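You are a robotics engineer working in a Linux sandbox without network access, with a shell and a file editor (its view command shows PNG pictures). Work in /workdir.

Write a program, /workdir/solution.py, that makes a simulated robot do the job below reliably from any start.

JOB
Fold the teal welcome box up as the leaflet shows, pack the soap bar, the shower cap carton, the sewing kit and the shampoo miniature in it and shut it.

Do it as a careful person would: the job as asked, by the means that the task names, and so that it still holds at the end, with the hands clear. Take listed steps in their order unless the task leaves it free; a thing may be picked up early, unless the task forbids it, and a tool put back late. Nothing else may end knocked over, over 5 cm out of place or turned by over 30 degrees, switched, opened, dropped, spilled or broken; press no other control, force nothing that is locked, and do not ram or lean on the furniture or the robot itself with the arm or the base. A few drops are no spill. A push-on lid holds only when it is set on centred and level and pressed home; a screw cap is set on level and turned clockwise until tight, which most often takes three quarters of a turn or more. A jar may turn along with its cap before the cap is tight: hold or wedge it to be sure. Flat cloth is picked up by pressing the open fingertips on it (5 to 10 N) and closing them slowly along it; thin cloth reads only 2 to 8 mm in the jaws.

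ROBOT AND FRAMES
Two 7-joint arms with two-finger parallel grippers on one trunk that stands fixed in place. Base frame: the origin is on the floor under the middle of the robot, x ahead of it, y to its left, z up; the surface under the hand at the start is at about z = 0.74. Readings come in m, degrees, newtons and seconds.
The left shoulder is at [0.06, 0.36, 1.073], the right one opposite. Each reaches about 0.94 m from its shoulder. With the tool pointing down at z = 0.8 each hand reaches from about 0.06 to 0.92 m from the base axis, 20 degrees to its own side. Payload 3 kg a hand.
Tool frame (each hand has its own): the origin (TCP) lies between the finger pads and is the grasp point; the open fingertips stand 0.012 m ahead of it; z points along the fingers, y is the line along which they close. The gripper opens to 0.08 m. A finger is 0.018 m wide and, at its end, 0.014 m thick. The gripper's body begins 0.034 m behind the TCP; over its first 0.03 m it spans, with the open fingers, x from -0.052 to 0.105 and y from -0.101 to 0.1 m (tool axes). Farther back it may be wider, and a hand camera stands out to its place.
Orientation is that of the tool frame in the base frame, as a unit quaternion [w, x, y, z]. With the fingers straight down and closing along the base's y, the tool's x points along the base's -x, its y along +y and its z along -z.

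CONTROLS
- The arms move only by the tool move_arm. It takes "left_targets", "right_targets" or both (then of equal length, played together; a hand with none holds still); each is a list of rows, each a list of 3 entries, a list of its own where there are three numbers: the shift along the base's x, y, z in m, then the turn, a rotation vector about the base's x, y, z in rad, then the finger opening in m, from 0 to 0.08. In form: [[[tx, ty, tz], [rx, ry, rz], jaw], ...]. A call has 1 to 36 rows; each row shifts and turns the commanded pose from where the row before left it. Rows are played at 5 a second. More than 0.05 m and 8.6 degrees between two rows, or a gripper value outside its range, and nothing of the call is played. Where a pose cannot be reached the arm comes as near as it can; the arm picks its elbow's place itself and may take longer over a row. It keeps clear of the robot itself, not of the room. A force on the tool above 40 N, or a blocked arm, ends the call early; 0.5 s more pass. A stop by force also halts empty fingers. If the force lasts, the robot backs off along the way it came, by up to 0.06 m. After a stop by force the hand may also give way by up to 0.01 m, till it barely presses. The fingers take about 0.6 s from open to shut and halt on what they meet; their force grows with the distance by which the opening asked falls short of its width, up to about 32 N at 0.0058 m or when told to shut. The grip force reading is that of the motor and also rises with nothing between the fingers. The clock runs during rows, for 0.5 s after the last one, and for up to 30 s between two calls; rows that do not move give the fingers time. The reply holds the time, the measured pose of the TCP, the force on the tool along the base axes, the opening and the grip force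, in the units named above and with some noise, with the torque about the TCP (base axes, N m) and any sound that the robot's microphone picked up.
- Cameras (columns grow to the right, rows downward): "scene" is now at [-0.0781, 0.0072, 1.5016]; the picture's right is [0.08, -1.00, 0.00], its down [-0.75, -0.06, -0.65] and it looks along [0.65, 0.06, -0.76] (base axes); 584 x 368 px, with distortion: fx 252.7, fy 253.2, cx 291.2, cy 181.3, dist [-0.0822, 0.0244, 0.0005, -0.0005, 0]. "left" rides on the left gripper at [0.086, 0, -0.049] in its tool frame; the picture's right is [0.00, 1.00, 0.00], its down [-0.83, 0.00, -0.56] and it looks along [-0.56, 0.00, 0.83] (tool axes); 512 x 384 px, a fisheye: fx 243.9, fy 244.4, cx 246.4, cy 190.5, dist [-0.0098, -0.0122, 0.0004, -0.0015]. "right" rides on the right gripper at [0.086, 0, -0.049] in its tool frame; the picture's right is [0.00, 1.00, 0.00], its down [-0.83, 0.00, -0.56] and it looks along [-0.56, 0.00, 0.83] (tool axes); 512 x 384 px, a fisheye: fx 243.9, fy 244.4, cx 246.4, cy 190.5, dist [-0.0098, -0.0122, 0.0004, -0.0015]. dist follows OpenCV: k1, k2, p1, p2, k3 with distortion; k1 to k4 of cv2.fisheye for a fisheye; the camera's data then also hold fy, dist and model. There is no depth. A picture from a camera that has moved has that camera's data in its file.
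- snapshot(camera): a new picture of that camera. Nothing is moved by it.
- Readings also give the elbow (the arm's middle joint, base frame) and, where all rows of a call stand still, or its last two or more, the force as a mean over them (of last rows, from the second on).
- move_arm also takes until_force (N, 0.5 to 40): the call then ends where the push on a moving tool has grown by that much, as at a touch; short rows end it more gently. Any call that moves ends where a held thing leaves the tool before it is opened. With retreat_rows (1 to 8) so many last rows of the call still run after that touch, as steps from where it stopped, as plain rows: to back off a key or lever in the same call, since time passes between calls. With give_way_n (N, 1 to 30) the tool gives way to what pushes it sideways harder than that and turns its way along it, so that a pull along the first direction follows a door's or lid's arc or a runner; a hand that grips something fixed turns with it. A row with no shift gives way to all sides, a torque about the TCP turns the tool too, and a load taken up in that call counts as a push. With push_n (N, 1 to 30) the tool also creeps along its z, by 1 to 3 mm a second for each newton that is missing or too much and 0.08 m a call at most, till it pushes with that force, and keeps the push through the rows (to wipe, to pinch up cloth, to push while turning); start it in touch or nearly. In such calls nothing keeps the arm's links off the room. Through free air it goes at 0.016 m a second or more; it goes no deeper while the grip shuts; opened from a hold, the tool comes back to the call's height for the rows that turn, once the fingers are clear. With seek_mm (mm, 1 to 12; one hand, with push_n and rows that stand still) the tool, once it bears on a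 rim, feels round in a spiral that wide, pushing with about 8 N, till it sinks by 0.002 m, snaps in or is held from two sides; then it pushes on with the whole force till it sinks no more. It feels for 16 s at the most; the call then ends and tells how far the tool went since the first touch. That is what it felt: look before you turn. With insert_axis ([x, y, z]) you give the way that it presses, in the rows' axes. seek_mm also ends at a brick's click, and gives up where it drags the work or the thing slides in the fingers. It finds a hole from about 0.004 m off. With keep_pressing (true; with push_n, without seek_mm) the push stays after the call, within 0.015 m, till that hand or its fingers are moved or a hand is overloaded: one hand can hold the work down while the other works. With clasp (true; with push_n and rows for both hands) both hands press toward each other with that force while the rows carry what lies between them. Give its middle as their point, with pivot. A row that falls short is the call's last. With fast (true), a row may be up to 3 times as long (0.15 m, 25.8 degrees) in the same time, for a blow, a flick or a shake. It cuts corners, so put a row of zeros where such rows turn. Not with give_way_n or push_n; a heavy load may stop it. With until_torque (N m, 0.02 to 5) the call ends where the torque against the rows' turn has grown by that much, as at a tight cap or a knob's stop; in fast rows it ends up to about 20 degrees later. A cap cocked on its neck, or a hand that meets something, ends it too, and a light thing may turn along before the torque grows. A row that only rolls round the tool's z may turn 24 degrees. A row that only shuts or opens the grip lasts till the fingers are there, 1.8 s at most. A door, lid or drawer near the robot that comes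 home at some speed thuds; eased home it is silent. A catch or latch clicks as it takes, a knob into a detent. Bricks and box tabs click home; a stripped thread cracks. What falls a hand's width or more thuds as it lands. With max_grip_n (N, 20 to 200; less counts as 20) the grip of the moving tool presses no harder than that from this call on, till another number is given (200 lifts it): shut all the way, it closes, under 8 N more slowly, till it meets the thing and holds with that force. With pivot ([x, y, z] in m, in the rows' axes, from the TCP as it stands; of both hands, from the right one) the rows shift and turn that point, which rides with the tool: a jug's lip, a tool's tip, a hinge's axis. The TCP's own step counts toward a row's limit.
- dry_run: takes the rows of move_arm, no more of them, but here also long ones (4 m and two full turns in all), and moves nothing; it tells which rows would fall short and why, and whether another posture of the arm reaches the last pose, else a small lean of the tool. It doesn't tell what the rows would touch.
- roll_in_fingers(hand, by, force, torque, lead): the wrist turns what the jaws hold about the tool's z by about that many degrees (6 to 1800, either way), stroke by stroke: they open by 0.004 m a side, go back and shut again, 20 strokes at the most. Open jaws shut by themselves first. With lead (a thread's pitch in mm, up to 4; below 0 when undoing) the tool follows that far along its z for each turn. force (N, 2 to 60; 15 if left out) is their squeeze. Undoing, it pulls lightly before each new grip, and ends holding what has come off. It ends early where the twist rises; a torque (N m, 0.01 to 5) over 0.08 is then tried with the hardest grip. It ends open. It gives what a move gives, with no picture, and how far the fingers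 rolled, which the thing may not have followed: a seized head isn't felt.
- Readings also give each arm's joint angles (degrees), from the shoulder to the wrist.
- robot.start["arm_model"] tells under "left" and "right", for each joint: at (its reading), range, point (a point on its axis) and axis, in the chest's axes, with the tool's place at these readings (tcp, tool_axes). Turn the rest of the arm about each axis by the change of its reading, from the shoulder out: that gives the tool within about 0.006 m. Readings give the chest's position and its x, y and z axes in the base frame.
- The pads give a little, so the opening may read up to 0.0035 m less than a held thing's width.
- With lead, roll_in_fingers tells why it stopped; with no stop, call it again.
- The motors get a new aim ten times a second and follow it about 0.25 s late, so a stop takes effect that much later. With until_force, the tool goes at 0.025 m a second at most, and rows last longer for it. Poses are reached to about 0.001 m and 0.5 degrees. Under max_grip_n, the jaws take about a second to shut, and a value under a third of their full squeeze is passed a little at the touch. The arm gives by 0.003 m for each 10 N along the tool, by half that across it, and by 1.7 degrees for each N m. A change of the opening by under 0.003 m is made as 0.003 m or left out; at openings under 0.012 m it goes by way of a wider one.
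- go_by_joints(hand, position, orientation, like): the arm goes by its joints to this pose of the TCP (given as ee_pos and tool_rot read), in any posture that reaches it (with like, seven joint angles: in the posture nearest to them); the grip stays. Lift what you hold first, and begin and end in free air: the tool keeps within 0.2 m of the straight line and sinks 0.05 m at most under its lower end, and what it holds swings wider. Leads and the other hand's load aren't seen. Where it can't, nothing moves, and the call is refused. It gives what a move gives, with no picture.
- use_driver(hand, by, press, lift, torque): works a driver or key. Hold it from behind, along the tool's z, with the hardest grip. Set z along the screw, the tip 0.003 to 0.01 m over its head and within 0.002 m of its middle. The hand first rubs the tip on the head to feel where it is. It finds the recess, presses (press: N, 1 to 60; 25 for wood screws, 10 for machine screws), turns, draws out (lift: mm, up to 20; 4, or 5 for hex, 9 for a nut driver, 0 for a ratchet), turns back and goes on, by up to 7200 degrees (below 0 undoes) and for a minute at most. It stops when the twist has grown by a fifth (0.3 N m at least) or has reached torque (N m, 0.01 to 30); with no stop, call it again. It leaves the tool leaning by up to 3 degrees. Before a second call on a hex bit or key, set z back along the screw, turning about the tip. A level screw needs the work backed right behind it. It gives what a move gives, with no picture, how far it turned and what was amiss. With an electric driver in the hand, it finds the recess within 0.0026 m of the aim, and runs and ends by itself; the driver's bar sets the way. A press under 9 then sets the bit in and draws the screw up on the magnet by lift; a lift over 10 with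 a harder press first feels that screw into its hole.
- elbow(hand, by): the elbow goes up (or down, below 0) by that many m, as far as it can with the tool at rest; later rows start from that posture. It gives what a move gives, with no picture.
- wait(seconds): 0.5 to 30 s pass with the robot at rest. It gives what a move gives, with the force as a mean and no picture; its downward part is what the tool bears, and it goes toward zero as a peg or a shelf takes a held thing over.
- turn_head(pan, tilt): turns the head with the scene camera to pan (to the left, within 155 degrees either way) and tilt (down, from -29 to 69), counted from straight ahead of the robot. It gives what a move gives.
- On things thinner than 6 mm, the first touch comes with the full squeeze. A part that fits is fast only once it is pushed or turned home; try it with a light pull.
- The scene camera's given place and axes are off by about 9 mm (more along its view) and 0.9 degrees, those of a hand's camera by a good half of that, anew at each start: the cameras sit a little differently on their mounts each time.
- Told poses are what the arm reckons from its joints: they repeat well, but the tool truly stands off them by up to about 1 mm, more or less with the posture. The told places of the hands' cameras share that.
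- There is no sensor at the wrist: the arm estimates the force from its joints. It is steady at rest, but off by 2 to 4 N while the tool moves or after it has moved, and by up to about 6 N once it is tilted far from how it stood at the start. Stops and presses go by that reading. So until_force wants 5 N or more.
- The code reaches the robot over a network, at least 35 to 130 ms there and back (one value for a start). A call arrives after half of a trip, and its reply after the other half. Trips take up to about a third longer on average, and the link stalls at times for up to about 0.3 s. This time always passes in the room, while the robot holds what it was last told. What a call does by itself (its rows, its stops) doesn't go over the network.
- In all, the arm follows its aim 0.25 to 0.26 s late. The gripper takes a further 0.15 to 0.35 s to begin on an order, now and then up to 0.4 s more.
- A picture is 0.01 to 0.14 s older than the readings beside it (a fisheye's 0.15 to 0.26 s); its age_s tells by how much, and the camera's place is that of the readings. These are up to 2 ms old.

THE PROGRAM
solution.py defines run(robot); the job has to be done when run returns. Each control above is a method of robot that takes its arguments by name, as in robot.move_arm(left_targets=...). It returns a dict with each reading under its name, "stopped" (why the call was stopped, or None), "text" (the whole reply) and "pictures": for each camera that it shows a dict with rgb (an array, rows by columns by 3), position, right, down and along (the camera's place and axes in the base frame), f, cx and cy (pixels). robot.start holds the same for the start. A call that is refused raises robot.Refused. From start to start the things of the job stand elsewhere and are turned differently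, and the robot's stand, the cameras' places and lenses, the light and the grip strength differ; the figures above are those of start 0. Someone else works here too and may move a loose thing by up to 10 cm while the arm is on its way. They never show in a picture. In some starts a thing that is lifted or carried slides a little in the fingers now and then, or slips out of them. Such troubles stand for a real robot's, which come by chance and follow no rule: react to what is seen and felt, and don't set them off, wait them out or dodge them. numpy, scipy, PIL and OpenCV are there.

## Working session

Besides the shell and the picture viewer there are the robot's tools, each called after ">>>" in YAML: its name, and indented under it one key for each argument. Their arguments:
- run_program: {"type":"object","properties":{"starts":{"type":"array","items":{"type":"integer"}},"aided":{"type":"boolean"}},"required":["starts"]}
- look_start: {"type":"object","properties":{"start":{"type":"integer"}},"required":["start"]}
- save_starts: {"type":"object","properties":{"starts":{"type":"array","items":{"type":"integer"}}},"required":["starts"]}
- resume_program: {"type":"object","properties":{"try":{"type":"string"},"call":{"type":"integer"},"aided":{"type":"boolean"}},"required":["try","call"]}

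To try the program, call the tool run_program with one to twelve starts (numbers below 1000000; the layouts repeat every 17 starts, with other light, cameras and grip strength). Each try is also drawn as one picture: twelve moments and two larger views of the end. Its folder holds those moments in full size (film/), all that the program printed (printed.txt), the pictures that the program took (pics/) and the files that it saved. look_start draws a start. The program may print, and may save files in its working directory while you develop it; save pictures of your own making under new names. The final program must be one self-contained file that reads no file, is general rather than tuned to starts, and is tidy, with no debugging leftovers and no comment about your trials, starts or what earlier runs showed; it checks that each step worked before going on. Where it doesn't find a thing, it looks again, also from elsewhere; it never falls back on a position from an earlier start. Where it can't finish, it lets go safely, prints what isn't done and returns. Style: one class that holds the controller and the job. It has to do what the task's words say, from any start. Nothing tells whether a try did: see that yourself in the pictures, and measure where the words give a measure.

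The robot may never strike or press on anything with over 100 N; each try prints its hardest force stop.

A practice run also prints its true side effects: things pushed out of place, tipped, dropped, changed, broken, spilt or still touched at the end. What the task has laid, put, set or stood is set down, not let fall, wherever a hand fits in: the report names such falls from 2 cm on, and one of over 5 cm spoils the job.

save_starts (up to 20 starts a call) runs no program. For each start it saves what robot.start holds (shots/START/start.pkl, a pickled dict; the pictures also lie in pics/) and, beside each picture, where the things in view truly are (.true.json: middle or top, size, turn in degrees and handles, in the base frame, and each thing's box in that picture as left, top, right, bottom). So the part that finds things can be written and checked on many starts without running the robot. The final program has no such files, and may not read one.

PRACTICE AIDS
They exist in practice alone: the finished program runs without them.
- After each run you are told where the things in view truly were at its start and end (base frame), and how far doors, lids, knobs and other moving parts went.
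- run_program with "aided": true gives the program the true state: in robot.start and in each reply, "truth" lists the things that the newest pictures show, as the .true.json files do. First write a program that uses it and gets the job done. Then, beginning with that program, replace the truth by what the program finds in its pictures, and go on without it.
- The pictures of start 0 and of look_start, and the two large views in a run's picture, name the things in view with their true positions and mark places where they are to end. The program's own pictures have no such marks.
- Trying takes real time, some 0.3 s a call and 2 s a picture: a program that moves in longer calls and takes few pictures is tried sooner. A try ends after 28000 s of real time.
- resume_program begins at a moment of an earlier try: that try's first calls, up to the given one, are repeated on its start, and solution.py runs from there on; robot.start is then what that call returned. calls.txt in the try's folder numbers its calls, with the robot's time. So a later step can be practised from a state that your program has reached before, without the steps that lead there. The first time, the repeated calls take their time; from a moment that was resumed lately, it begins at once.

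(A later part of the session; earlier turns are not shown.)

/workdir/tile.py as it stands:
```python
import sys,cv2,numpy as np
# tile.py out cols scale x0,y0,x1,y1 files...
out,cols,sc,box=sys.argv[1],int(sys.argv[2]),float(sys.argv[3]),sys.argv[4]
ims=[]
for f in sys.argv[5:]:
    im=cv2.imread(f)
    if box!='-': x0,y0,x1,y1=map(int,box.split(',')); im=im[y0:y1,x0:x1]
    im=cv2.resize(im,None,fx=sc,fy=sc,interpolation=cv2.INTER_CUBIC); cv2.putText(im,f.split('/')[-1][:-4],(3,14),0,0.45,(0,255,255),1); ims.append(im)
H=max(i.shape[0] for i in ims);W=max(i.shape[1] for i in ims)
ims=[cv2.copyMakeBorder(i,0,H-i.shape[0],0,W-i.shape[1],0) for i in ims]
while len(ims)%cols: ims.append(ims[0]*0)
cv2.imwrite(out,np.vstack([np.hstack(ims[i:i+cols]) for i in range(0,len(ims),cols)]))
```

```bash
cd /workdir; for d in runs/084_start8[5-9] runs/084_start9[0-2] runs/086_start*; do echo $d; sed -n '/== raise_lid_rim/,/== put_back/p' $d/log.txt | cut -c1-170; done
```

```text
runs/084_start85
== raise_lid_rim #547
#553 L22 r 2 ok 597 6/0 521,-208,200 [-0.1 -0.6 -0.2]   
#582 L23 r 2 ok 496 3/0 519,-208,200 [ 0.6  0.5 -0.1] lw=15/15  
#609 L24 r 2 ok 524 7/0 516,-210,200 [-0.5 -0.2  0.3] lw=96/97  
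#638 L25 r 2 ok 560 10/0 519,-209,200 [ 0.9 -0.5 -0.4] rw=14/13  
#665 L26 r 2 ok 607 13/0 521,-208,200 [ 0.9 -0.2  0. ] rw=95/96  
The lid flap: the edge slipped off the pad.
#689 L27 r 2 ok 597 2/0 518,-202,200 [ 0.9 -0.3 -0.3] FLAP=4/3  
#718 L28 r 2 ok 595 2/0 517,-198,199 [ 0.8 -1.6 -0.2] FLAP=17/16  
#744 L29 r 2 ok 601 2/0 516,-194,199 [ 0.6 -1.3 -0.4] FLAP=15/14  
#771 L30 r 2 ok 634 13/0 513,-181,199 [ 0.3  0.6 -0.2] FLAP=55/57  
== put_back #771
runs/084_start86
== raise_lid_rim #457
#463 L18 r 2 ok 616 4/0 542,-192,-161 [ 0.9 -0.7 -0.5]   
#492 L19 r 2 ok 487 6/0 540,-190,-161 [ 1.1  1.7 -0.5] lw=15/14  
#519 L20 r 2 ok 529 10/0 538,-191,-161 [ 0.5  1.8 -0.3] lw=97/98  
#548 L21 r 2 ok 587 9/0 543,-193,-161 [ 2.4 -0.7 -0.7] rw=15/14  
#577 L22 r 2 ok 652 12/0 545,-192,-162 [ 3.3 -0.5 -0.9] rw=97/97  <<<
#606 L23 r 2 ok 625 2/0 544,-188,-162 [ 2.3  0.  -0.9] FLAP=14/13  
#633 L24 r 2 ok 677 11/0 541,-173,-162 [ 1.5  2.1 -0.7] FLAP=54/56  
== put_back #633
runs/084_start87
== raise_lid_rim #476
#482 L20 r 2 ok 575 6/0 540,-192,200 [ 0.7 -0.2  0.1]   
#511 L21 r 2 ok 418 4/0 537,-194,200 [-0.9 -1.   0.2] lw=15/14  
#538 L22 r 2 ok 459 7/0 533,-195,201 [-1.1 -0.9  0.2] lw=98/98  
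#567 L23 r 2 ok 550 13/0 538,-192,201 [ 1.  -0.2  0.1] rw=14/14  
#594 L24 r 2 ok 581 12/0 543,-191,200 [1.4 0.  0.2] rw=98/97  
The lid flap: the edge slipped off the pad.
#619 L25 r 2 ok 570 3/0 539,-186,200 [-0.3 -0.1 -0.2] FLAP=6/6  
#648 L26 r 2 ok 558 3/0 537,-180,200 [-0.8 -0.5  0.2] FLAP=17/18  
#674 L27 r 2 ok 534 11/0 533,-166,200 [-1.9  2.   0.3] FLAP=53/56  
== put_back #674
runs/084_start88
== raise_lid_rim #479
#485 L19 r 2 ok 602 5/0 494,-177,201 [ 1.3 -0.8  0.1]   
#514 L20 r 2 ok 469 3/0 491,-176,200 [ 0.  -0.1 -0. ] lw=16/15  
#540 L21 r 2 ok 491 8/0 488,-177,200 [ 0.1  0.  -0.2] lw=98/98  
#569 L22 r 2 ok 591 11/0 492,-176,201 [ 1.  -0.  -0.6] rw=13/13  
#596 L23 r 2 ok 608 14/0 495,-174,201 [ 0.7  0.5 -0.3] rw=99/99  
#625 L24 r 2 ok 610 2/0 493,-167,201 [ 0.5  1.3 -0.2] FLAP=12/13  
#652 L25 r 2 ok 652 12/0 487,-148,200 [ 0.2  1.3 -0.3] FLAP=55/55  
== put_back #652
runs/084_start89
== raise_lid_rim #424
#430 L16 r 2 ok 598 5/0 546,-189,200 [-0.9  0.2  0.5]   
#459 L17 r 2 ok 434 3/0 543,-190,200 [-1.7 -0.6  0.3] lw=15/15  
#486 L18 r 2 ok 468 8/0 541,-191,200 [-1.4 -0.8  0.1] lw=98/98  
The right lid wing: the edge slipped off the pad.
#512 L19 r 2 ok 550 10/0 543,-189,200 [-0.5  1.1 -0. ] rw=7/6  
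#541 L20 r 2 ok 539 10/0 545,-187,201 [-1.   1.1  0.4] rw=18/18  
#567 L21 r 2 ok 584 15/0 548,-187,200 [0.  0.9 0.1] rw=98/98  
#598 L22 r 2 ok 613 3/0 545,-182,200 [-1.4 -0.7  0.2] FLAP=14/13  
#625 L23 r 2 ok 584 11/0 542,-174,200 [-1.4  0.7  0. ] FLAP=54/56  
== put_back #625
runs/084_start90
== raise_lid_rim #449
#455 L17 r 2 ok 592 6/0 539,-204,200 [-0.2 -0.   0.5]   
#484 L18 r 2 ok 457 7/0 535,-207,200 [-1.6 -1.6  0.4] lw=14/14  
#511 L19 r 2 ok 486 12/0 534,-208,200 [-2.5 -1.7  0.6] lw=98/97  
#540 L20 r 2 ok 555 9/0 538,-205,200 [-0.4  0.6  0.3] rw=13/13  
#567 L21 r 2 ok 564 13/0 540,-203,200 [-1.1  0.6  0.8] rw=98/97  
The lid flap: the edge slipped off the pad.
#591 L22 r 2 ok 594 3/0 537,-199,200 [-1.5 -1.2  0.6] FLAP=5/4  
#620 L23 r 2 ok 589 3/0 536,-193,199 [-1.6  0.3  0.6] FLAP=15/16  
#647 L24 r 2 ok 566 8/0 536,-189,199 [-1.9  1.4  0.4] FLAP=50/55  
== put_back #647
runs/084_start91
== raise_lid_rim #494
#500 L20 r 2 ok 610 5/0 515,-216,199 [-0.4  0.6 -0.4]   
The left lid wing: the edge slipped off the pad.
#527 L21 r 2 ok 486 7/0 511,-215,199 [-0.3  0.8 -0. ] lw=9/9  
#555 L22 r 2 ok 525 11/0 507,-215,199 [-1.3  1.2  0.1] lw=97/97  
#584 L23 r 2 ok 540 10/0 510,-215,199 [ 0.3  0.4 -0.4] FW=82/89 rw=14/13  
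#613 L24 r 2 ok 594 12/0 513,-213,199 [ 0.7  0.5 -0.5] rw=97/97  
#642 L25 r 2 ok 636 3/2 512,-206,198 [ 0.8  1.2 -0.3] FLAP=14/13  
#669 L26 r 2 ok 600 6/2 510,-192,197 [ 0.6  3.1 -0.7] FLAP=50/54  <<<
#686 L27 r 2 ok 671 12/1 506,-176,197 [-0.2  1.6 -0.1] FLAP=55/56  
== put_back #686
runs/084_start92
== raise_lid_rim #472
#478 L18 r 2 ok 633 4/0 553,-207,199 [ 0.3 -0.7 -0.5]   
The left lid wing: the edge slipped off the pad.
#503 L19 r 2 ok 439 2/0 550,-206,198 [ 0.4  0.6 -0.4] lw=6/6  
#532 L20 r 2 ok 466 3/0 548,-207,198 [ 1.   0.6 -0.2] lw=20/20  
#558 L21 r 2 ok 491 8/0 544,-208,198 [ 0.7  0.8 -0.6] lw=97/97  
The right lid wing: the edge slipped off the pad.
#581 L22 r 2 ok 553 9/0 550,-209,198 [ 2.  -1.  -0.4] rw=2/1  
#610 L23 r 2 ok 560 9/0 552,-208,199 [ 1.2 -1.5 -0.6] rw=14/14  
#639 L24 r 2 ok 616 12/0 556,-207,198 [ 2.4 -1.2 -0.8] rw=97/97  
The lid flap: the edge slipped off the pad.
#665 L25 r 2 ok 642 2/0 555,-203,198 [ 2.  -0.8 -0.6] FLAP=7/6  
#695 L26 r 2 ok 628 7/0 555,-198,197 [ 1.9  1.3 -0.6] FLAP=51/54  
== put_back #695
runs/086_start100
== raise_lid_rim #456
#462 L20 r 2 ok 516 9/0 534,-194,201 [ 0.4 -0.4 -0.3] WT=90/79 IW=90/100  
The left lid wing: the edge slipped off the pad.
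#488 L21 r 2 ok 510 15/0 528,-197,200 [-0.3 -0.  -0. ] WT=90/79 IW=90/100 lw=5/?  
#518 L22 r 2 ok 398 13/0 525,-197,199 [ 0.6 -0.2 -0.3] WT=90/79 IW=90/100 lw=19/?  
#545 L23 r 2 ok 464 19/0 523,-199,199 [ 0.9 -0.8 -0.1] WT=90/79 IW=90/100 lw=98/?  
The right lid wing: the edge slipped off the pad.
#570 L24 r 2 ok 523 12/0 527,-198,199 [ 1.9 -0.6 -0.6] FW=82/89 WT=90/79 IW=90/100 rw=3/?  
#600 L25 r 2 ok 496 13/0 531,-196,200 [ 2.3 -1.2 -0.8] FW=81/89 WT=90/79 IW=90/100 rw=16/?  
#628 L26 r 2 ok 544 17/0 536,-195,200 [ 2.5 -1.3 -0.5] FW=80/89 WT=90/79 IW=90/100 rw=98/?  
The lid flap: the edge slipped off the pad.
#653 L27 r 2 ok 547 10/0 533,-189,199 [ 1.5  0.4 -0.6] FW=81/89 WT=90/79 IW=90/100 FLAP=2/?  
#683 L28 r 2 ok 539 10/0 532,-184,199 [ 1.6  0.5 -0.5] FW=82/89 WT=90/79 IW=90/100 FLAP=14/?  
#711 L29 r 2 ok 522 12/0 531,-179,199 [ 1.4  0.8 -0.5] lfe=81/90 FW=82/89 WT=90/79 IW=90/100 FLAP=50/?  
== put_back #711
runs/086_start101
== raise_lid_rim #529
#535 L22 r 2 ok 572 8/0 501,-171,200 [ 0.2  0.2 -0. ] WT=90/80 IW=90/99  
#565 L23 r 2 ok 406 11/0 498,-172,199 [ 0.1 -0.  -0.2] WT=90/80 IW=90/99 lw=16/?  
#593 L24 r 2 ok 393 12/0 496,-173,199 [ 0.4  0.  -0.1] WT=90/80 IW=90/99 lw=98/?  
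#623 L25 r 2 ok 537 15/0 499,-173,200 [ 1.  -0.3 -0.1] FW=81/89 WT=90/80 IW=90/99 rw=14/?  
#651 L26 r 2 ok 588 18/0 502,-171,200 [ 0.8 -0.   0.1] FW=80/89 WT=90/80 IW=90/99 rw=98/?  
The lid flap: the edge slipped off the pad.
#677 L27 r 2 ok 568 9/0 500,-169,199 [ 0.9  0.4 -0.3] FW=81/89 WT=90/80 IW=90/99 FLAP=5/?  
#707 L28 r 2 ok 547 9/0 497,-166,199 [-0.9 -0.9  0.1] WT=90/80 IW=90/99 FLAP=16/?  
#734 L29 r 2 ok 521 13/0 498,-161,199 [ 0.6  1.7 -0.3] WT=90/80 IW=90/99 FLAP=50/?  
== put_back #734
runs/086_start107
== raise_lid_rim #476
#482 L18 r 2 ok 534 8/0 536,-199,-160 [-1.5 -0.6  0.3] WT=90/79 IW=90/100  
#512 L19 r 2 ok 525 11/0 531,-202,-160 [-2.2 -2.9  0.5] WT=90/79 IW=90/100 lw=13/?  
#540 L20 r 2 ok 548 15/0 529,-203,-161 [-1.7 -2.5  0.5] WT=90/79 IW=90/100 lw=97/?  
#570 L21 r 2 ok 475 14/0 532,-199,-160 [-1.7 -0.1  0.2] WT=90/79 IW=90/100 rw=14/?  
#600 L22 r 2 ok 544 17/0 536,-198,-161 [-1.5 -0.5  0.3] FW=81/89 WT=90/79 IW=90/100 rw=97/?  
The lid flap: the edge slipped off the pad.
#624 L23 r 2 ok 543 9/0 533,-190,-161 [-0.8  0.1 -0.1] FW=81/89 WT=90/79 IW=90/100 FLAP=1/?  
The lid flap: the edge slipped off the pad.
#648 L24 r 2 ok 519 10/0 530,-182,-161 [-1.5  0.3  0. ] FW=80/89 WT=90/79 IW=90/100 FLAP=1/?  
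#678 L25 r 2 ok 470 8/0 528,-174,-162 [-1.5  0.6  0.2] FW=80/89 WT=90/79 IW=90/100 FLAP=13/?  
#706 L26 r 2 ok 470 6/0 526,-166,-162 [-1.6 -0.   0. ] FW=79/89 WT=90/79 IW=90/100 FLAP=28/?  
#731 L27 r 2 ok 463 10/0 526,-166,-161 [-1.7 -0.   0.1] FW=78/89 WT=90/79 IW=90/100 FLAP=49/?  
#749 L28 r 2 ok 465 10/0 528,-165,-162 [-1.5  0.6  0.1] FW=78/89 WT=90/79 IW=90/99 FLAP=49/?  
#767 L29 r 2 ok 436 8/0 531,-164,-162 [-1.3  1.  -0.2] FW=79/89 WT=90/79 IW=90/99 FLAP=49/?  
#785 L30 r 2 ok 458 12/0 533,-164,-162 [-1.7  0.5  0.2] FW=79/89 WT=90/79 IW=90/99 FLAP=51/?  
== put_back #785
runs/086_start109
== raise_lid_rim #457
#463 L18 r 2 ok 539 7/0 543,-209,201 [-0.1  0.4 -0.1] WT=90/79 IW=90/100  
#493 L19 r 2 ok 401 12/0 539,-210,200 [-0.5  0.2  0.1] WT=90/79 IW=90/100 lw=15/?  
   refused #495 go_by_joints it found no way there; nothing moved
The left lid wing: it found no way there; nothing moved.
#502 L20 r 2 ok 406 12/0 539,-209,200 [-0.2  0.7 -0. ] WT=90/79 IW=90/100 lw=15/?  
#532 L21 r 2 ok 419 18/0 535,-212,200 [-0.6 -0.4  0.3] WT=90/79 IW=90/99 lw=97/?  
#562 L22 r 2 ok 508 14/0 539,-211,200 [ 0.5  0.  -0.1] FW=81/89 WT=90/79 IW=90/99 rw=15/?  
#590 L23 r 2 ok 546 17/0 543,-209,200 [ 1.4  0.4 -0.1] FW=80/89 WT=90/79 IW=90/99 rw=98/?  
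The lid flap: the edge slipped off the pad.
#618 L24 r 2 ok 517 9/0 540,-206,200 [ 0.5 -0.2 -0.2] FW=81/89 WT=90/79 IW=90/99 FLAP=10/?  
#647 L25 r 2 ok 505 12/0 537,-200,200 [ 0.3 -0.5  0.1] FW=82/89 WT=90/79 IW=90/99 FLAP=49/?  
#665 L26 r 2 ok 501 13/0 538,-196,200 [ 0.1  1.4 -0.1] FW=81/89 WT=90/79 IW=90/99 FLAP=48/?  
#683 L27 r 2 ok 496 13/0 538,-194,199 [-0.4  1.4 -0.3] FW=81/89 WT=90/79 IW=90/99 FLAP=50/?  
== put_back #683
runs/086_start110
== raise_lid_rim #436
#442 L18 r 2 ok 545 9/0 539,-192,200 [ 0.4 -0.1  0.2] WT=90/79 IW=90/100  
#471 L19 r 2 ok 530 12/0 534,-193,200 [-0.7 -1.1  0.5] WT=90/79 IW=90/100 lw=15/14  
#498 L20 r 2 ok 541 12/0 532,-194,201 [-1.3 -1.2  0.4] WT=90/79 IW=90/100 lw=15/16  
#525 L21 r 2 ok 532 12/0 530,-194,201 [-0.6 -0.7  0.4] WT=90/79 IW=90/100 lw=16/16  
#552 L22 r 2 ok 563 16/0 522,-196,200 [-0.9 -1.3  0.4] WT=90/79 IW=90/100 lw=90/90  
#581 L23 r 2 ok 493 13/0 526,-193,200 [ 0.5  0.9 -0.2] WT=90/79 IW=90/100 rw=14/13  
#608 L24 r 2 ok 574 15/0 529,-193,200 [ 0.9 -0.4  0. ] FW=82/89 WT=90/79 IW=90/100 rw=98/98  
The lid flap: the edge slipped off the pad.
#632 L25 r 2 ok 571 12/0 523,-185,200 [-1.1 -0.4  0.5] lfe=82/90 FW=81/89 WT=90/79 IW=90/100 FLAP=2/2  
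#661 L26 r 2 ok 542 12/0 522,-179,199 [-0.4  0.1  0. ] lfe=80/90 FW=80/89 WT=90/79 IW=90/100 FLAP=16/16  
#687 L27 r 2 ok 481 11/0 523,-173,198 [ 0.1 -0.3 -0.3] lfe=80/90 FW=81/89 WT=90/79 IW=90/100 FLAP=51/50  
== put_back #687
runs/086_start111
== raise_lid_rim #484
#490 L18 r 2 ok 520 8/0 540,-192,200 [ 0.2 -0.6 -0.1] WT=90/80 IW=90/99  
#520 L19 r 2 ok 466 19/0 537,-194,200 [-0.6 -0.8  0.3] WT=90/80 IW=90/99 lw=14/?  
#548 L20 r 2 ok 526 23/0 535,-194,200 [-0.5 -0.7 -0. ] WT=90/80 IW=90/99 lw=98/?  
#577 L21 r 2 ok 502 13/0 539,-194,200 [ 1.1 -0.7 -0.2] WT=90/80 IW=90/99 rw=14/14  
#606 L22 r 2 ok 561 19/0 543,-192,200 [ 1.6 -0.4 -0.2] FW=81/89 WT=90/80 IW=90/99 rw=97/97  
The lid flap: the edge slipped off the pad.
#629 L23 r 2 ok 488 9/0 540,-186,199 [0.7 0.  0.1] FW=82/89 WT=90/80 IW=90/99 FLAP=2/1  
The lid flap: the edge slipped off the pad.
#651 L24 r 2 ok 509 9/0 538,-180,199 [ 1.1  0.8 -0.2] FW=81/89 WT=90/80 IW=90/99 FLAP=2/1  
#680 L25 r 2 ok 470 10/0 537,-176,199 [ 1.2 -0.2 -0.3] FW=80/89 WT=90/80 IW=90/99 FLAP=15/14  
#707 L26 r 2 ok 452 11/0 533,-157,199 [ 1.1  0.8 -0.3] FW=81/89 WT=90/80 IW=90/99 FLAP=31/31  
#730 L27 r 2 ok 433 6/0 534,-157,199 [ 1.3  0.  -0.3] FW=80/89 WT=90/80 IW=90/99 FLAP=34/35  
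#752 L28 r 2 ok 433 9/0 534,-157,199 [ 0.9  0.1 -0.2] FW=80/89 WT=90/80 IW=90/99 FLAP=36/36  
#774 L29 r 2 ok 437 8/0 535,-156,199 [ 0.8  1.  -0.3] FW=81/89 WT=90/80 IW=90/99 FLAP=51/52  
== put_back #774
runs/086_start112
== raise_lid_rim #469
#475 L20 r 2 ok 543 8/0 540,-192,-159 [-1.3 -0.5  0.4] WT=90/80 IW=90/99  
The left lid wing: the edge slipped off the pad.
#502 L21 r 2 ok 509 13/0 535,-193,-160 [-2.  -1.   0.7] WT=90/80 IW=90/99 lw=10/10  
#530 L22 r 2 ok 519 17/0 533,-192,-160 [-2.3 -1.   0.4] WT=90/80 IW=90/99 lw=96/96  
The right lid wing: the edge slipped off the pad.
#556 L23 r 2 ok 519 12/0 535,-190,-160 [ 0.2  0.6 -0.2] WT=90/80 IW=90/99 rw=8/6  
#584 L24 r 2 ok 530 17/0 539,-189,-161 [ 0.5  0.8 -0.3] FW=82/89 WT=90/80 IW=90/99 rw=98/97  
The lid flap: the edge slipped off the pad.
#607 L25 r 2 ok 533 10/0 534,-181,-162 [-0.3 -0.1  0.1] WT=90/80 IW=90/99 FLAP=2/0  
The lid flap: the edge slipped off the pad.
#631 L26 r 2 ok 533 11/0 530,-172,-162 [-1.5  0.1  0.4] WT=90/80 IW=90/99 FLAP=3/2  
#660 L27 r 2 ok 475 5/0 530,-166,-162 [-0.4  0.1  0.2] WT=90/80 IW=90/99 FLAP=16/15  
#686 L28 r 2 ok 454 9/0 530,-160,-163 [-0.3  1.8 -0.4] WT=90/80 IW=90/99 FLAP=50/52  
#703 L29 r 2 ok 457 11/0 529,-158,-163 [-1.3  1.2  0.1] WT=90/80 IW=90/99 FLAP=51/53  
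== put_back #703
runs/086_start113
== raise_lid_rim #477
#483 L19 r 2 ok 523 7/0 533,-198,201 [ 0.1 -1.  -0. ] WT=90/80 IW=90/99  
#513 L20 r 2 ok 414 13/0 531,-198,200 [-0. -0. -0.] WT=90/80 IW=90/99 lw=15/?  
#541 L21 r 2 ok 439 16/0 528,-199,200 [-0.3 -0.3  0.1] WT=90/80 IW=90/99 lw=98/?  
   ! #550 stopped in row 2 (right hand): the force on the tool passed its limit at 40 N (the readings are from
The right lid wing: the right hand was stopped.
#558 L22 r 2 ok 510 14/0 530,-199,201 [ 1.2 -0.3 -0.3] FW=81/89 WT=90/80 IW=90/99 rw=0/?  
#588 L23 r 2 ok 489 14/0 533,-197,201 [ 1.2 -0.6 -0.3] FW=80/89 WT=90/80 IW=90/99 rw=14/?  
#618 L24 r 2 ok 516 18/0 539,-196,201 [ 1.5 -0.1 -0.2] FW=79/89 WT=90/80 IW=90/99 rw=98/?  
#648 L25 r 2 ok 509 10/0 537,-190,200 [ 0.7  1.1 -0.2] FW=81/89 WT=90/80 IW=90/99 FLAP=13/?  
#676 L26 r 2 ok 495 13/0 537,-187,200 [ 0.3  1.8 -0.5] FW=81/89 WT=90/80 IW=90/99 FLAP=51/?  
== put_back #676
runs/086_start115
== raise_lid_rim #486
#492 L18 r 2 ok 559 7/0 517,-213,-160 [-1.4 -0.4  0.1] WT=90/80 IW=90/99  
#522 L19 r 2 ok 447 9/0 514,-215,-160 [-1.6 -1.1  0.7] WT=90/80 IW=90/99 lw=16/?  
#549 L20 r 2 ok 473 12/0 511,-216,-160 [-1.5 -1.   0.3] WT=90/80 IW=90/99 lw=98/?  
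The right lid wing: the edge slipped off the pad.
#575 L21 r 2 ok 537 13/0 512,-214,-160 [-0.5 -0.4  0.1] FW=80/89 WT=90/80 IW=90/99 rw=5/?  
   ! #584 stopped in row 3 (right hand): the force on the tool passed its limit at 40 N (the readings are from
The right lid wing: the right hand was stopped.
#592 L22 r 2 ok 519 13/0 514,-212,-159 [0.  0.2 0. ] FW=79/89 WT=90/80 IW=90/99 rw=6/?  
#624 L23 r 2 ok 526 14/0 516,-210,-158 [-0.2  0.4 -0. ] FW=78/89 WT=90/80 IW=90/99 rw=18/?  
#651 L24 r 2 ok 567 16/0 519,-209,-158 [0.1 0.6 0.2] FW=78/89 WT=90/80 IW=90/99 rw=99/?  
The lid flap: the edge slipped off the pad.
#679 L25 r 2 ok 543 10/0 513,-203,-159 [-1.2  0.2  0.1] FW=80/89 WT=90/80 IW=90/99 FLAP=8/?  
#708 L26 r 2 ok 531 10/0 509,-190,-159 [-0.9  0.3 -0. ] FW=79/89 WT=90/80 IW=90/99 FLAP=35/?  
#730 L27 r 2 ok 479 6/0 508,-186,-159 [-1.3  0.6 -0.2] FW=78/89 WT=90/80 IW=90/99 FLAP=50/?  
== put_back #730
runs/086_start116
== raise_lid_rim #451
#457 L19 r 2 ok 558 7/0 538,-193,200 [-1.8 -1.   0.3] WT=90/79 IW=90/100  
#487 L20 r 2 ok 425 9/0 534,-193,200 [-0.8 -0.4  0.3] WT=90/79 IW=90/100 lw=16/?  
#515 L21 r 2 ok 469 15/0 533,-194,200 [-0.4 -1.   0.3] FW=82/89 WT=90/79 IW=90/100 lw=96/?  
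#545 L22 r 2 ok 509 14/0 536,-193,199 [-0.1 -0.  -0.2] FW=80/89 WT=90/79 IW=90/100 rw=13/?  
#575 L23 r 2 ok 546 17/0 539,-192,199 [0.7 0.4 0.1] FW=79/89 WT=90/79 IW=90/100 rw=99/?  
The lid flap: the edge slipped off the pad.
#601 L24 r 2 ok 503 10/0 536,-186,199 [ 0.8 -1.  -0.4] FW=82/89 WT=90/79 IW=90/100 FLAP=6/?  
#631 L25 r 2 ok 521 11/0 534,-181,199 [-0.2 -0.6 -0.2] FW=82/89 WT=90/79 IW=90/100 FLAP=16/?  
#659 L26 r 2 ok 500 13/0 534,-178,199 [-0.7  1.  -0.1] FW=82/89 WT=90/79 IW=90/100 FLAP=51/?  
== put_back #659
runs/086_start97
== raise_lid_rim #448
#454 L18 r 2 ok 548 7/0 540,-192,-159 [ 0.4 -0.4  0.3] WT=90/82 IW=90/97  
#484 L19 r 2 ok 433 9/0 537,-192,-160 [0.5 0.3 0. ] WT=90/82 IW=90/97 lw=16/?  
#511 L20 r 2 ok 438 13/0 536,-193,-160 [ 0.5  0.  -0.2] WT=90/82 IW=90/97 lw=98/?  
#541 L21 r 2 ok 499 14/0 539,-192,-159 [ 0.6 -0.3 -0.3] WT=90/82 IW=90/97 rw=14/?  
#569 L22 r 2 ok 554 17/0 543,-191,-159 [ 1.5  0.  -0.2] FW=80/89 WT=90/82 IW=90/97 rw=98/?  
The lid flap: the edge slipped off the pad.
#597 L23 r 2 ok 515 9/0 540,-187,-159 [ 1.2 -0.3 -0.1] FW=81/89 WT=90/82 IW=90/97 FLAP=9/?  
#626 L24 r 2 ok 505 10/0 537,-174,-160 [ 1.   1.  -0.3] FW=81/89 WT=90/82 IW=90/97 FLAP=36/?  
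#649 L25 r 2 ok 448 7/0 536,-171,-160 [ 0.6  1.5 -0.4] FW=81/89 WT=90/82 IW=90/97 FLAP=51/?  
== put_back #649
runs/086_start99
== raise_lid_rim #514
#520 L19 r 2 ok 546 7/0 533,-190,199 [ 1.1  1.  -0.3] WT=90/80 IW=90/99  
The left lid wing: the edge slipped off the pad.
#548 L20 r 2 ok 502 14/0 527,-191,199 [ 0.4  0.9 -0.2] WT=90/80 IW=90/99 lw=10/?  
#577 L21 r 2 ok 425 16/0 526,-191,199 [ 1.   0.8 -0.2] WT=90/80 IW=90/99 lw=99/?  
#607 L22 r 2 ok 472 15/0 529,-192,199 [ 2.1 -0.4 -0.7] WT=90/80 IW=90/99 rw=14/?  
#635 L23 r 2 ok 515 18/0 534,-190,198 [ 3.4 -0.3 -0.6] WT=90/80 IW=90/99 rw=96/?  <<<
The lid flap: the edge slipped off the pad.
#662 L24 r 2 ok 518 11/0 530,-184,198 [ 1.7 -1.1 -0.3] WT=90/80 IW=90/99 FLAP=8/?  
#693 L25 r 2 ok 493 11/0 527,-170,198 [ 2.5 -1.6 -0.5] WT=90/80 IW=90/99 FLAP=35/?  
#718 L26 r 2 ok 458 6/0 527,-164,197 [ 1.6  0.8 -0.4] WT=90/80 IW=90/99 FLAP=49/?  
#736 L27 r 2 ok 450 7/0 524,-158,197 [ 2.3  1.3 -0.7] WT=90/80 IW=90/99 FLAP=49/?  
#754 L28 r 2 ok 459 8/0 525,-156,197 [ 2.4  1.1 -0.6] WT=90/80 IW=90/99 FLAP=50/?  
== put_back #754
```

View /workdir/runs/087_start120/film.png

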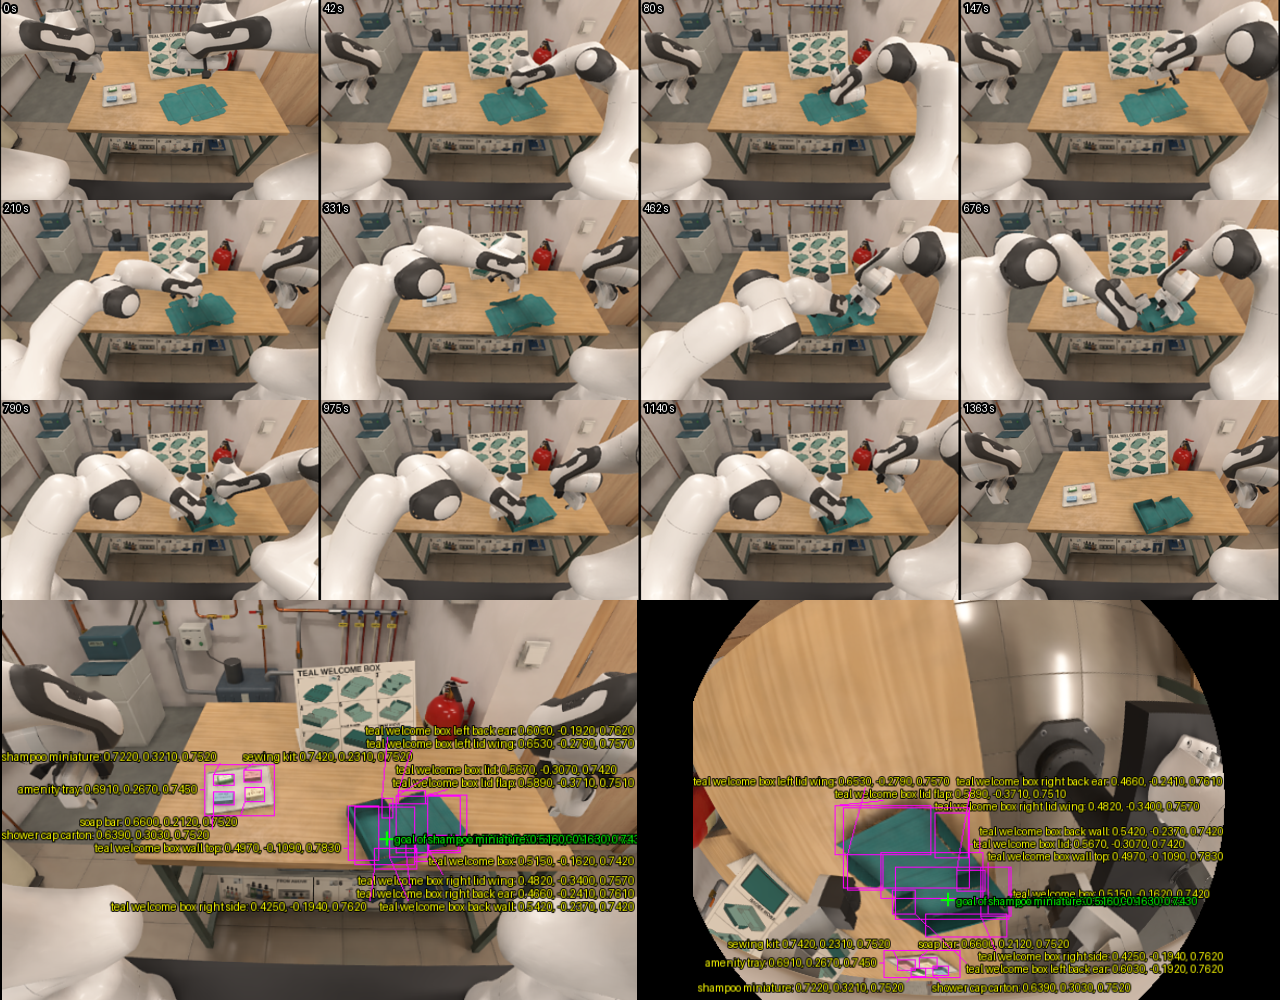

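View /workdir/runs/087_start124/film.png

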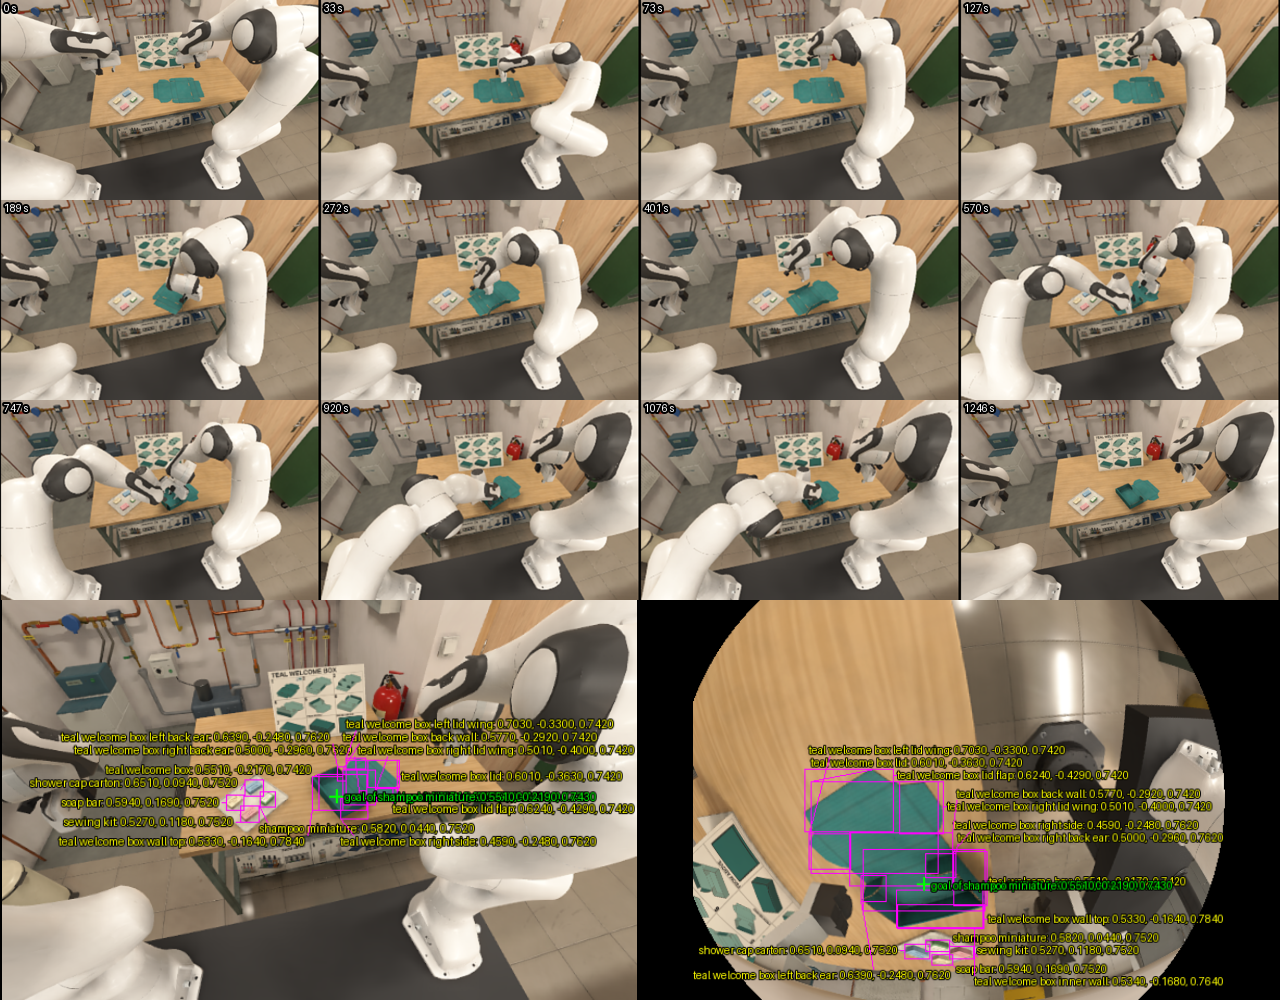

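```bash
cd /workdir; wc -l runs/087_start124/calls.txt; ls runs/087_start124/pics | tr '\n' ' ' | cut -c1-3000; echo; sed -n 380,640p runs/087_start124/calls.txt | cut -c1-150
```

```text
670 runs/087_start124/calls.txt
000_left.json 000_left.png 000_right.json 000_right.png 000_scene.json 000_scene.png 006_scene.json 006_scene.png 010_right.json 010_right.png 013_right.json 013_right.png 017_right.json 017_right.png 050_right.json 050_right.png 054_right.json 054_right.png 084_right.json 084_right.png 087_right.json 087_right.png 106_right.json 106_right.png 109_right.json 109_right.png 124_right.json 124_right.png 127_right.json 127_right.png 156_right.json 156_right.png 160_right.json 160_right.png 186_right.json 186_right.png 190_right.json 190_right.png 206_right.json 206_right.png 209_right.json 209_right.png 221_right.json 221_right.png 224_right.json 224_right.png 230_left.json 230_left.png 233_left.json 233_left.png 236_left.json 236_left.png 272_right.json 272_right.png 275_right.json 275_right.png 306_left.json 306_left.png 309_left.json 309_left.png 348_left.json 348_left.png 351_left.json 351_left.png 393_left.json 393_left.png 396_left.json 396_left.png 427_left.json 427_left.png 430_left.json 430_left.png 484_left.json 484_left.png 487_left.json 487_left.png 541_left.json 541_left.png 544_left.json 544_left.png 637_left.json 637_left.png 640_left.json 640_left.png 

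380 763.0 s move_arm
381 766.0 s go_by_joints
382 766.2 s snapshot
383 771.5 s move_arm
384 773.2 s go_by_joints
385 774.9 s move_arm
386 775.7 s move_arm
387 777.6 s go_by_joints
388 778.8 s move_arm
389 780.6 s move_arm
390 782.7 s move_arm
391 783.9 s move_arm
392 784.7 s move_arm
393 785.5 s move_arm
394 787.0 s move_arm
395 793.0 s move_arm
396 795.0 s move_arm
397 797.3 s move_arm
398 798.9 s move_arm
399 800.7 s move_arm
400 802.6 s move_arm
401 803.8 s move_arm
402 805.0 s move_arm
403 806.1 s move_arm
404 807.8 s go_by_joints
405 809.0 s move_arm
406 811.4 s move_arm
407 813.5 s move_arm
408 815.7 s move_arm
409 817.3 s move_arm
410 818.7 s move_arm
411 820.1 s move_arm
412 821.6 s move_arm
413 823.0 s move_arm
414 824.5 s move_arm
415 825.9 s move_arm
416 827.3 s move_arm
417 828.9 s move_arm
418 830.3 s move_arm
419 832.0 s move_arm
420 833.4 s move_arm
421 835.0 s move_arm
422 836.2 s move_arm
423 837.7 s move_arm
424 838.5 s move_arm
425 839.7 s move_arm
426 840.6 s move_arm
427 841.8 s move_arm
428 842.6 s move_arm
429 847.5 s go_by_joints
430 848.3 s move_arm
431 849.4 s go_by_joints
432 850.3 s move_arm
433 853.2 s go_by_joints
434 853.3 s snapshot
435 854.2 s move_arm
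436 857.2 s go_by_joints
437 857.4 s snapshot
438 867.3 s move_arm
439 869.8 s go_by_joints
440 870.6 s move_arm
441 872.4 s go_by_joints
442 873.6 s move_arm
443 875.4 s move_arm
444 877.5 s move_arm
445 878.7 s move_arm
446 879.7 s move_arm
447 881.6 s move_arm
448 884.8 s move_arm
449 886.4 s move_arm
450 888.0 s move_arm
451 889.7 s move_arm
452 891.3 s move_arm
453 892.8 s move_arm
454 894.2 s move_arm
455 896.0 s move_arm
456 897.2 s move_arm
457 898.4 s move_arm
458 899.5 s move_arm
459 901.2 s go_by_joints
460 902.5 s move_arm
461 904.1 s move_arm
462 905.7 s move_arm
463 907.8 s move_arm
464 909.4 s move_arm
465 910.8 s move_arm
466 912.8 s move_arm
467 914.2 s move_arm
468 915.6 s move_arm
469 917.1 s move_arm
470 918.5 s move_arm
471 919.9 s move_arm
472 921.6 s move_arm
473 923.0 s move_arm
474 924.6 s move_arm
475 926.0 s move_arm
476 927.6 s move_arm
477 928.9 s move_arm
478 930.5 s move_arm
479 931.3 s move_arm
480 932.5 s move_arm
481 933.4 s move_arm
482 934.6 s move_arm
483 935.4 s move_arm
484 939.9 s go_by_joints
485 940.7 s move_arm
486 941.9 s go_by_joints
487 942.7 s move_arm
488 945.6 s go_by_joints
489 945.7 s snapshot
490 946.6 s move_arm
491 949.7 s go_by_joints
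492 949.8 s snapshot
493 959.4 s move_arm
494 962.1 s go_by_joints
495 962.9 s move_arm
496 965.5 s go_by_joints
497 967.5 s move_arm
498 969.3 s move_arm
499 971.4 s move_arm
500 972.6 s move_arm
501 973.4 s move_arm
502 975.2 s move_arm
503 978.5 s move_arm
504 980.1 s move_arm
505 981.7 s move_arm
506 983.4 s move_arm
507 985.0 s move_arm
508 986.4 s move_arm
509 987.9 s move_arm
510 989.4 s move_arm
511 991.0 s move_arm
512 991.8 s move_arm
513 993.0 s move_arm
514 994.6 s move_arm
515 997.1 s go_by_joints
516 999.4 s move_arm
517 1001.2 s move_arm
518 1002.9 s move_arm
519 1004.9 s move_arm
520 1006.5 s move_arm
521 1007.9 s move_arm
522 1008.9 s move_arm
523 1010.4 s move_arm
524 1011.8 s move_arm
525 1013.2 s move_arm
526 1015.1 s move_arm
527 1016.6 s move_arm
528 1017.8 s move_arm
529 1019.0 s move_arm
530 1020.8 s move_arm
531 1022.2 s move_arm
532 1023.7 s move_arm
533 1025.1 s move_arm
534 1028.0 s move_arm
535 1029.0 s move_arm
536 1030.6 s move_arm
537 1032.5 s move_arm
538 1033.9 s move_arm
539 1035.3 s move_arm
540 1036.8 s move_arm
541 1039.6 s move_arm
542 1041.0 s move_arm
543 1042.2 s move_arm
544 1044.0 s move_arm
545 1045.4 s move_arm
546 1046.8 s move_arm
547 1048.3 s move_arm
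548 1050.9 s move_arm
549 1052.2 s move_arm
550 1053.4 s move_arm
551 1055.2 s move_arm
552 1056.7 s move_arm
553 1058.1 s move_arm
554 1059.1 s move_arm
555 1060.5 s move_arm
556 1063.1 s move_arm
557 1064.3 s move_arm
558 1065.8 s move_arm
559 1067.6 s move_arm
560 1069.0 s move_arm
561 1070.5 s move_arm
562 1071.9 s move_arm
563 1074.2 s move_arm
564 1075.5 s move_arm
565 1076.8 s move_arm
566 1078.6 s move_arm
567 1080.0 s move_arm
568 1081.5 s move_arm
569 1082.9 s move_arm
570 1084.1 s move_arm
571 1085.5 s move_arm
572 1086.6 s move_arm
573 1087.8 s move_arm
574 1088.6 s move_arm
575 1089.9 s move_arm
576 1090.9 s move_arm
577 1095.4 s go_by_joints
578 1096.2 s move_arm
579 1097.4 s go_by_joints
580 1098.2 s move_arm
581 1101.2 s go_by_joints
582 1101.2 s snapshot
583 1102.1 s move_arm
584 1105.2 s go_by_joints
585 1105.3 s snapshot
586 1115.5 s move_arm
587 1118.0 s go_by_joints
588 1118.9 s move_arm
589 1120.7 s go_by_joints
590 1121.9 s move_arm
591 1123.7 s move_arm
592 1125.7 s move_arm
593 1126.9 s move_arm
594 1127.8 s move_arm
595 1128.6 s move_arm
596 1130.4 s move_arm
597 1133.5 s move_arm
598 1135.6 s move_arm
599 1137.2 s move_arm
600 1139.4 s move_arm
601 1141.0 s move_arm
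602 1142.5 s move_arm
603 1143.9 s move_arm
604 1145.5 s move_arm
605 1146.8 s move_arm
606 1148.0 s move_arm
607 1149.0 s move_arm
608 1151.0 s go_by_joints
609 1152.1 s move_arm
610 1153.8 s move_arm
611 1155.4 s move_arm
612 1157.4 s move_arm
613 1159.0 s move_arm
614 1160.6 s move_arm
615 1162.0 s move_arm
616 1163.4 s move_arm
617 1164.8 s move_arm
618 1166.3 s move_arm
619 1167.6 s move_arm
620 1168.8 s move_arm
621 1170.1 s move_arm
622 1171.9 s move_arm
623 1173.3 s move_arm
624 1174.7 s move_arm
625 1176.2 s move_arm
626 1179.0 s move_arm
627 1180.4 s move_arm
628 1181.9 s move_arm
629 1183.7 s move_arm
630 1185.1 s move_arm
631 1186.6 s move_arm
632 1188.0 s move_arm
633 1190.1 s move_arm
634 1191.7 s move_arm
635 1192.9 s move_arm
636 1194.8 s move_arm
637 1196.2 s move_arm
638 1197.6 s move_arm
639 1199.0 s move_arm
640 1201.1 s move_arm
```

```bash
cd /workdir; P=runs/087_start124/pics; python3 tile.py /tmp/t.png 3 1.2 - $P/393_left.png $P/427_left.png $P/484_left.png $P/487_left.png $P/541_left.png $P/544_left.png $P/637_left.png $P/640_left.png $P/430_left.png; grep -n snapshot runs/087_start124/calls.txt | tail -14; cat runs/087_start124/pics/484_left.json | head -40; ls runs/087_start124/film
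```

```text
263:263 583.9 s snapshot
266:266 587.9 s snapshot
303:303 642.0 s snapshot
306:306 646.1 s snapshot
346:346 708.4 s snapshot
349:349 712.5 s snapshot
379:379 762.1 s snapshot
382:382 766.2 s snapshot
434:434 853.3 s snapshot
437:437 857.4 s snapshot
489:489 945.7 s snapshot
492:492 949.8 s snapshot
582:582 1101.2 s snapshot
585:585 1105.3 s snapshot
{"position": [0.4517, 0.0334, 0.9498], "right": [0.9428, 0.3334, -0.0021], "down": [0.2771, -0.78, 0.5611], "along": [0.1854, -0.5296, -0.8277], "f": 243.9, "cx": 246.4, "cy": 190.5, "fy": 244.4, "dist": [-0.0098, -0.0122, 0.0004, -0.0015], "model": "fisheye", "age_s": 0.22}00_0s.png
01_33s.png
02_73s.png
03_127s.png
04_189s.png
05_272s.png
06_401s.png
07_570s.png
08_747s.png
09_920s.png
10_1076s.png
11_1246s.png
```

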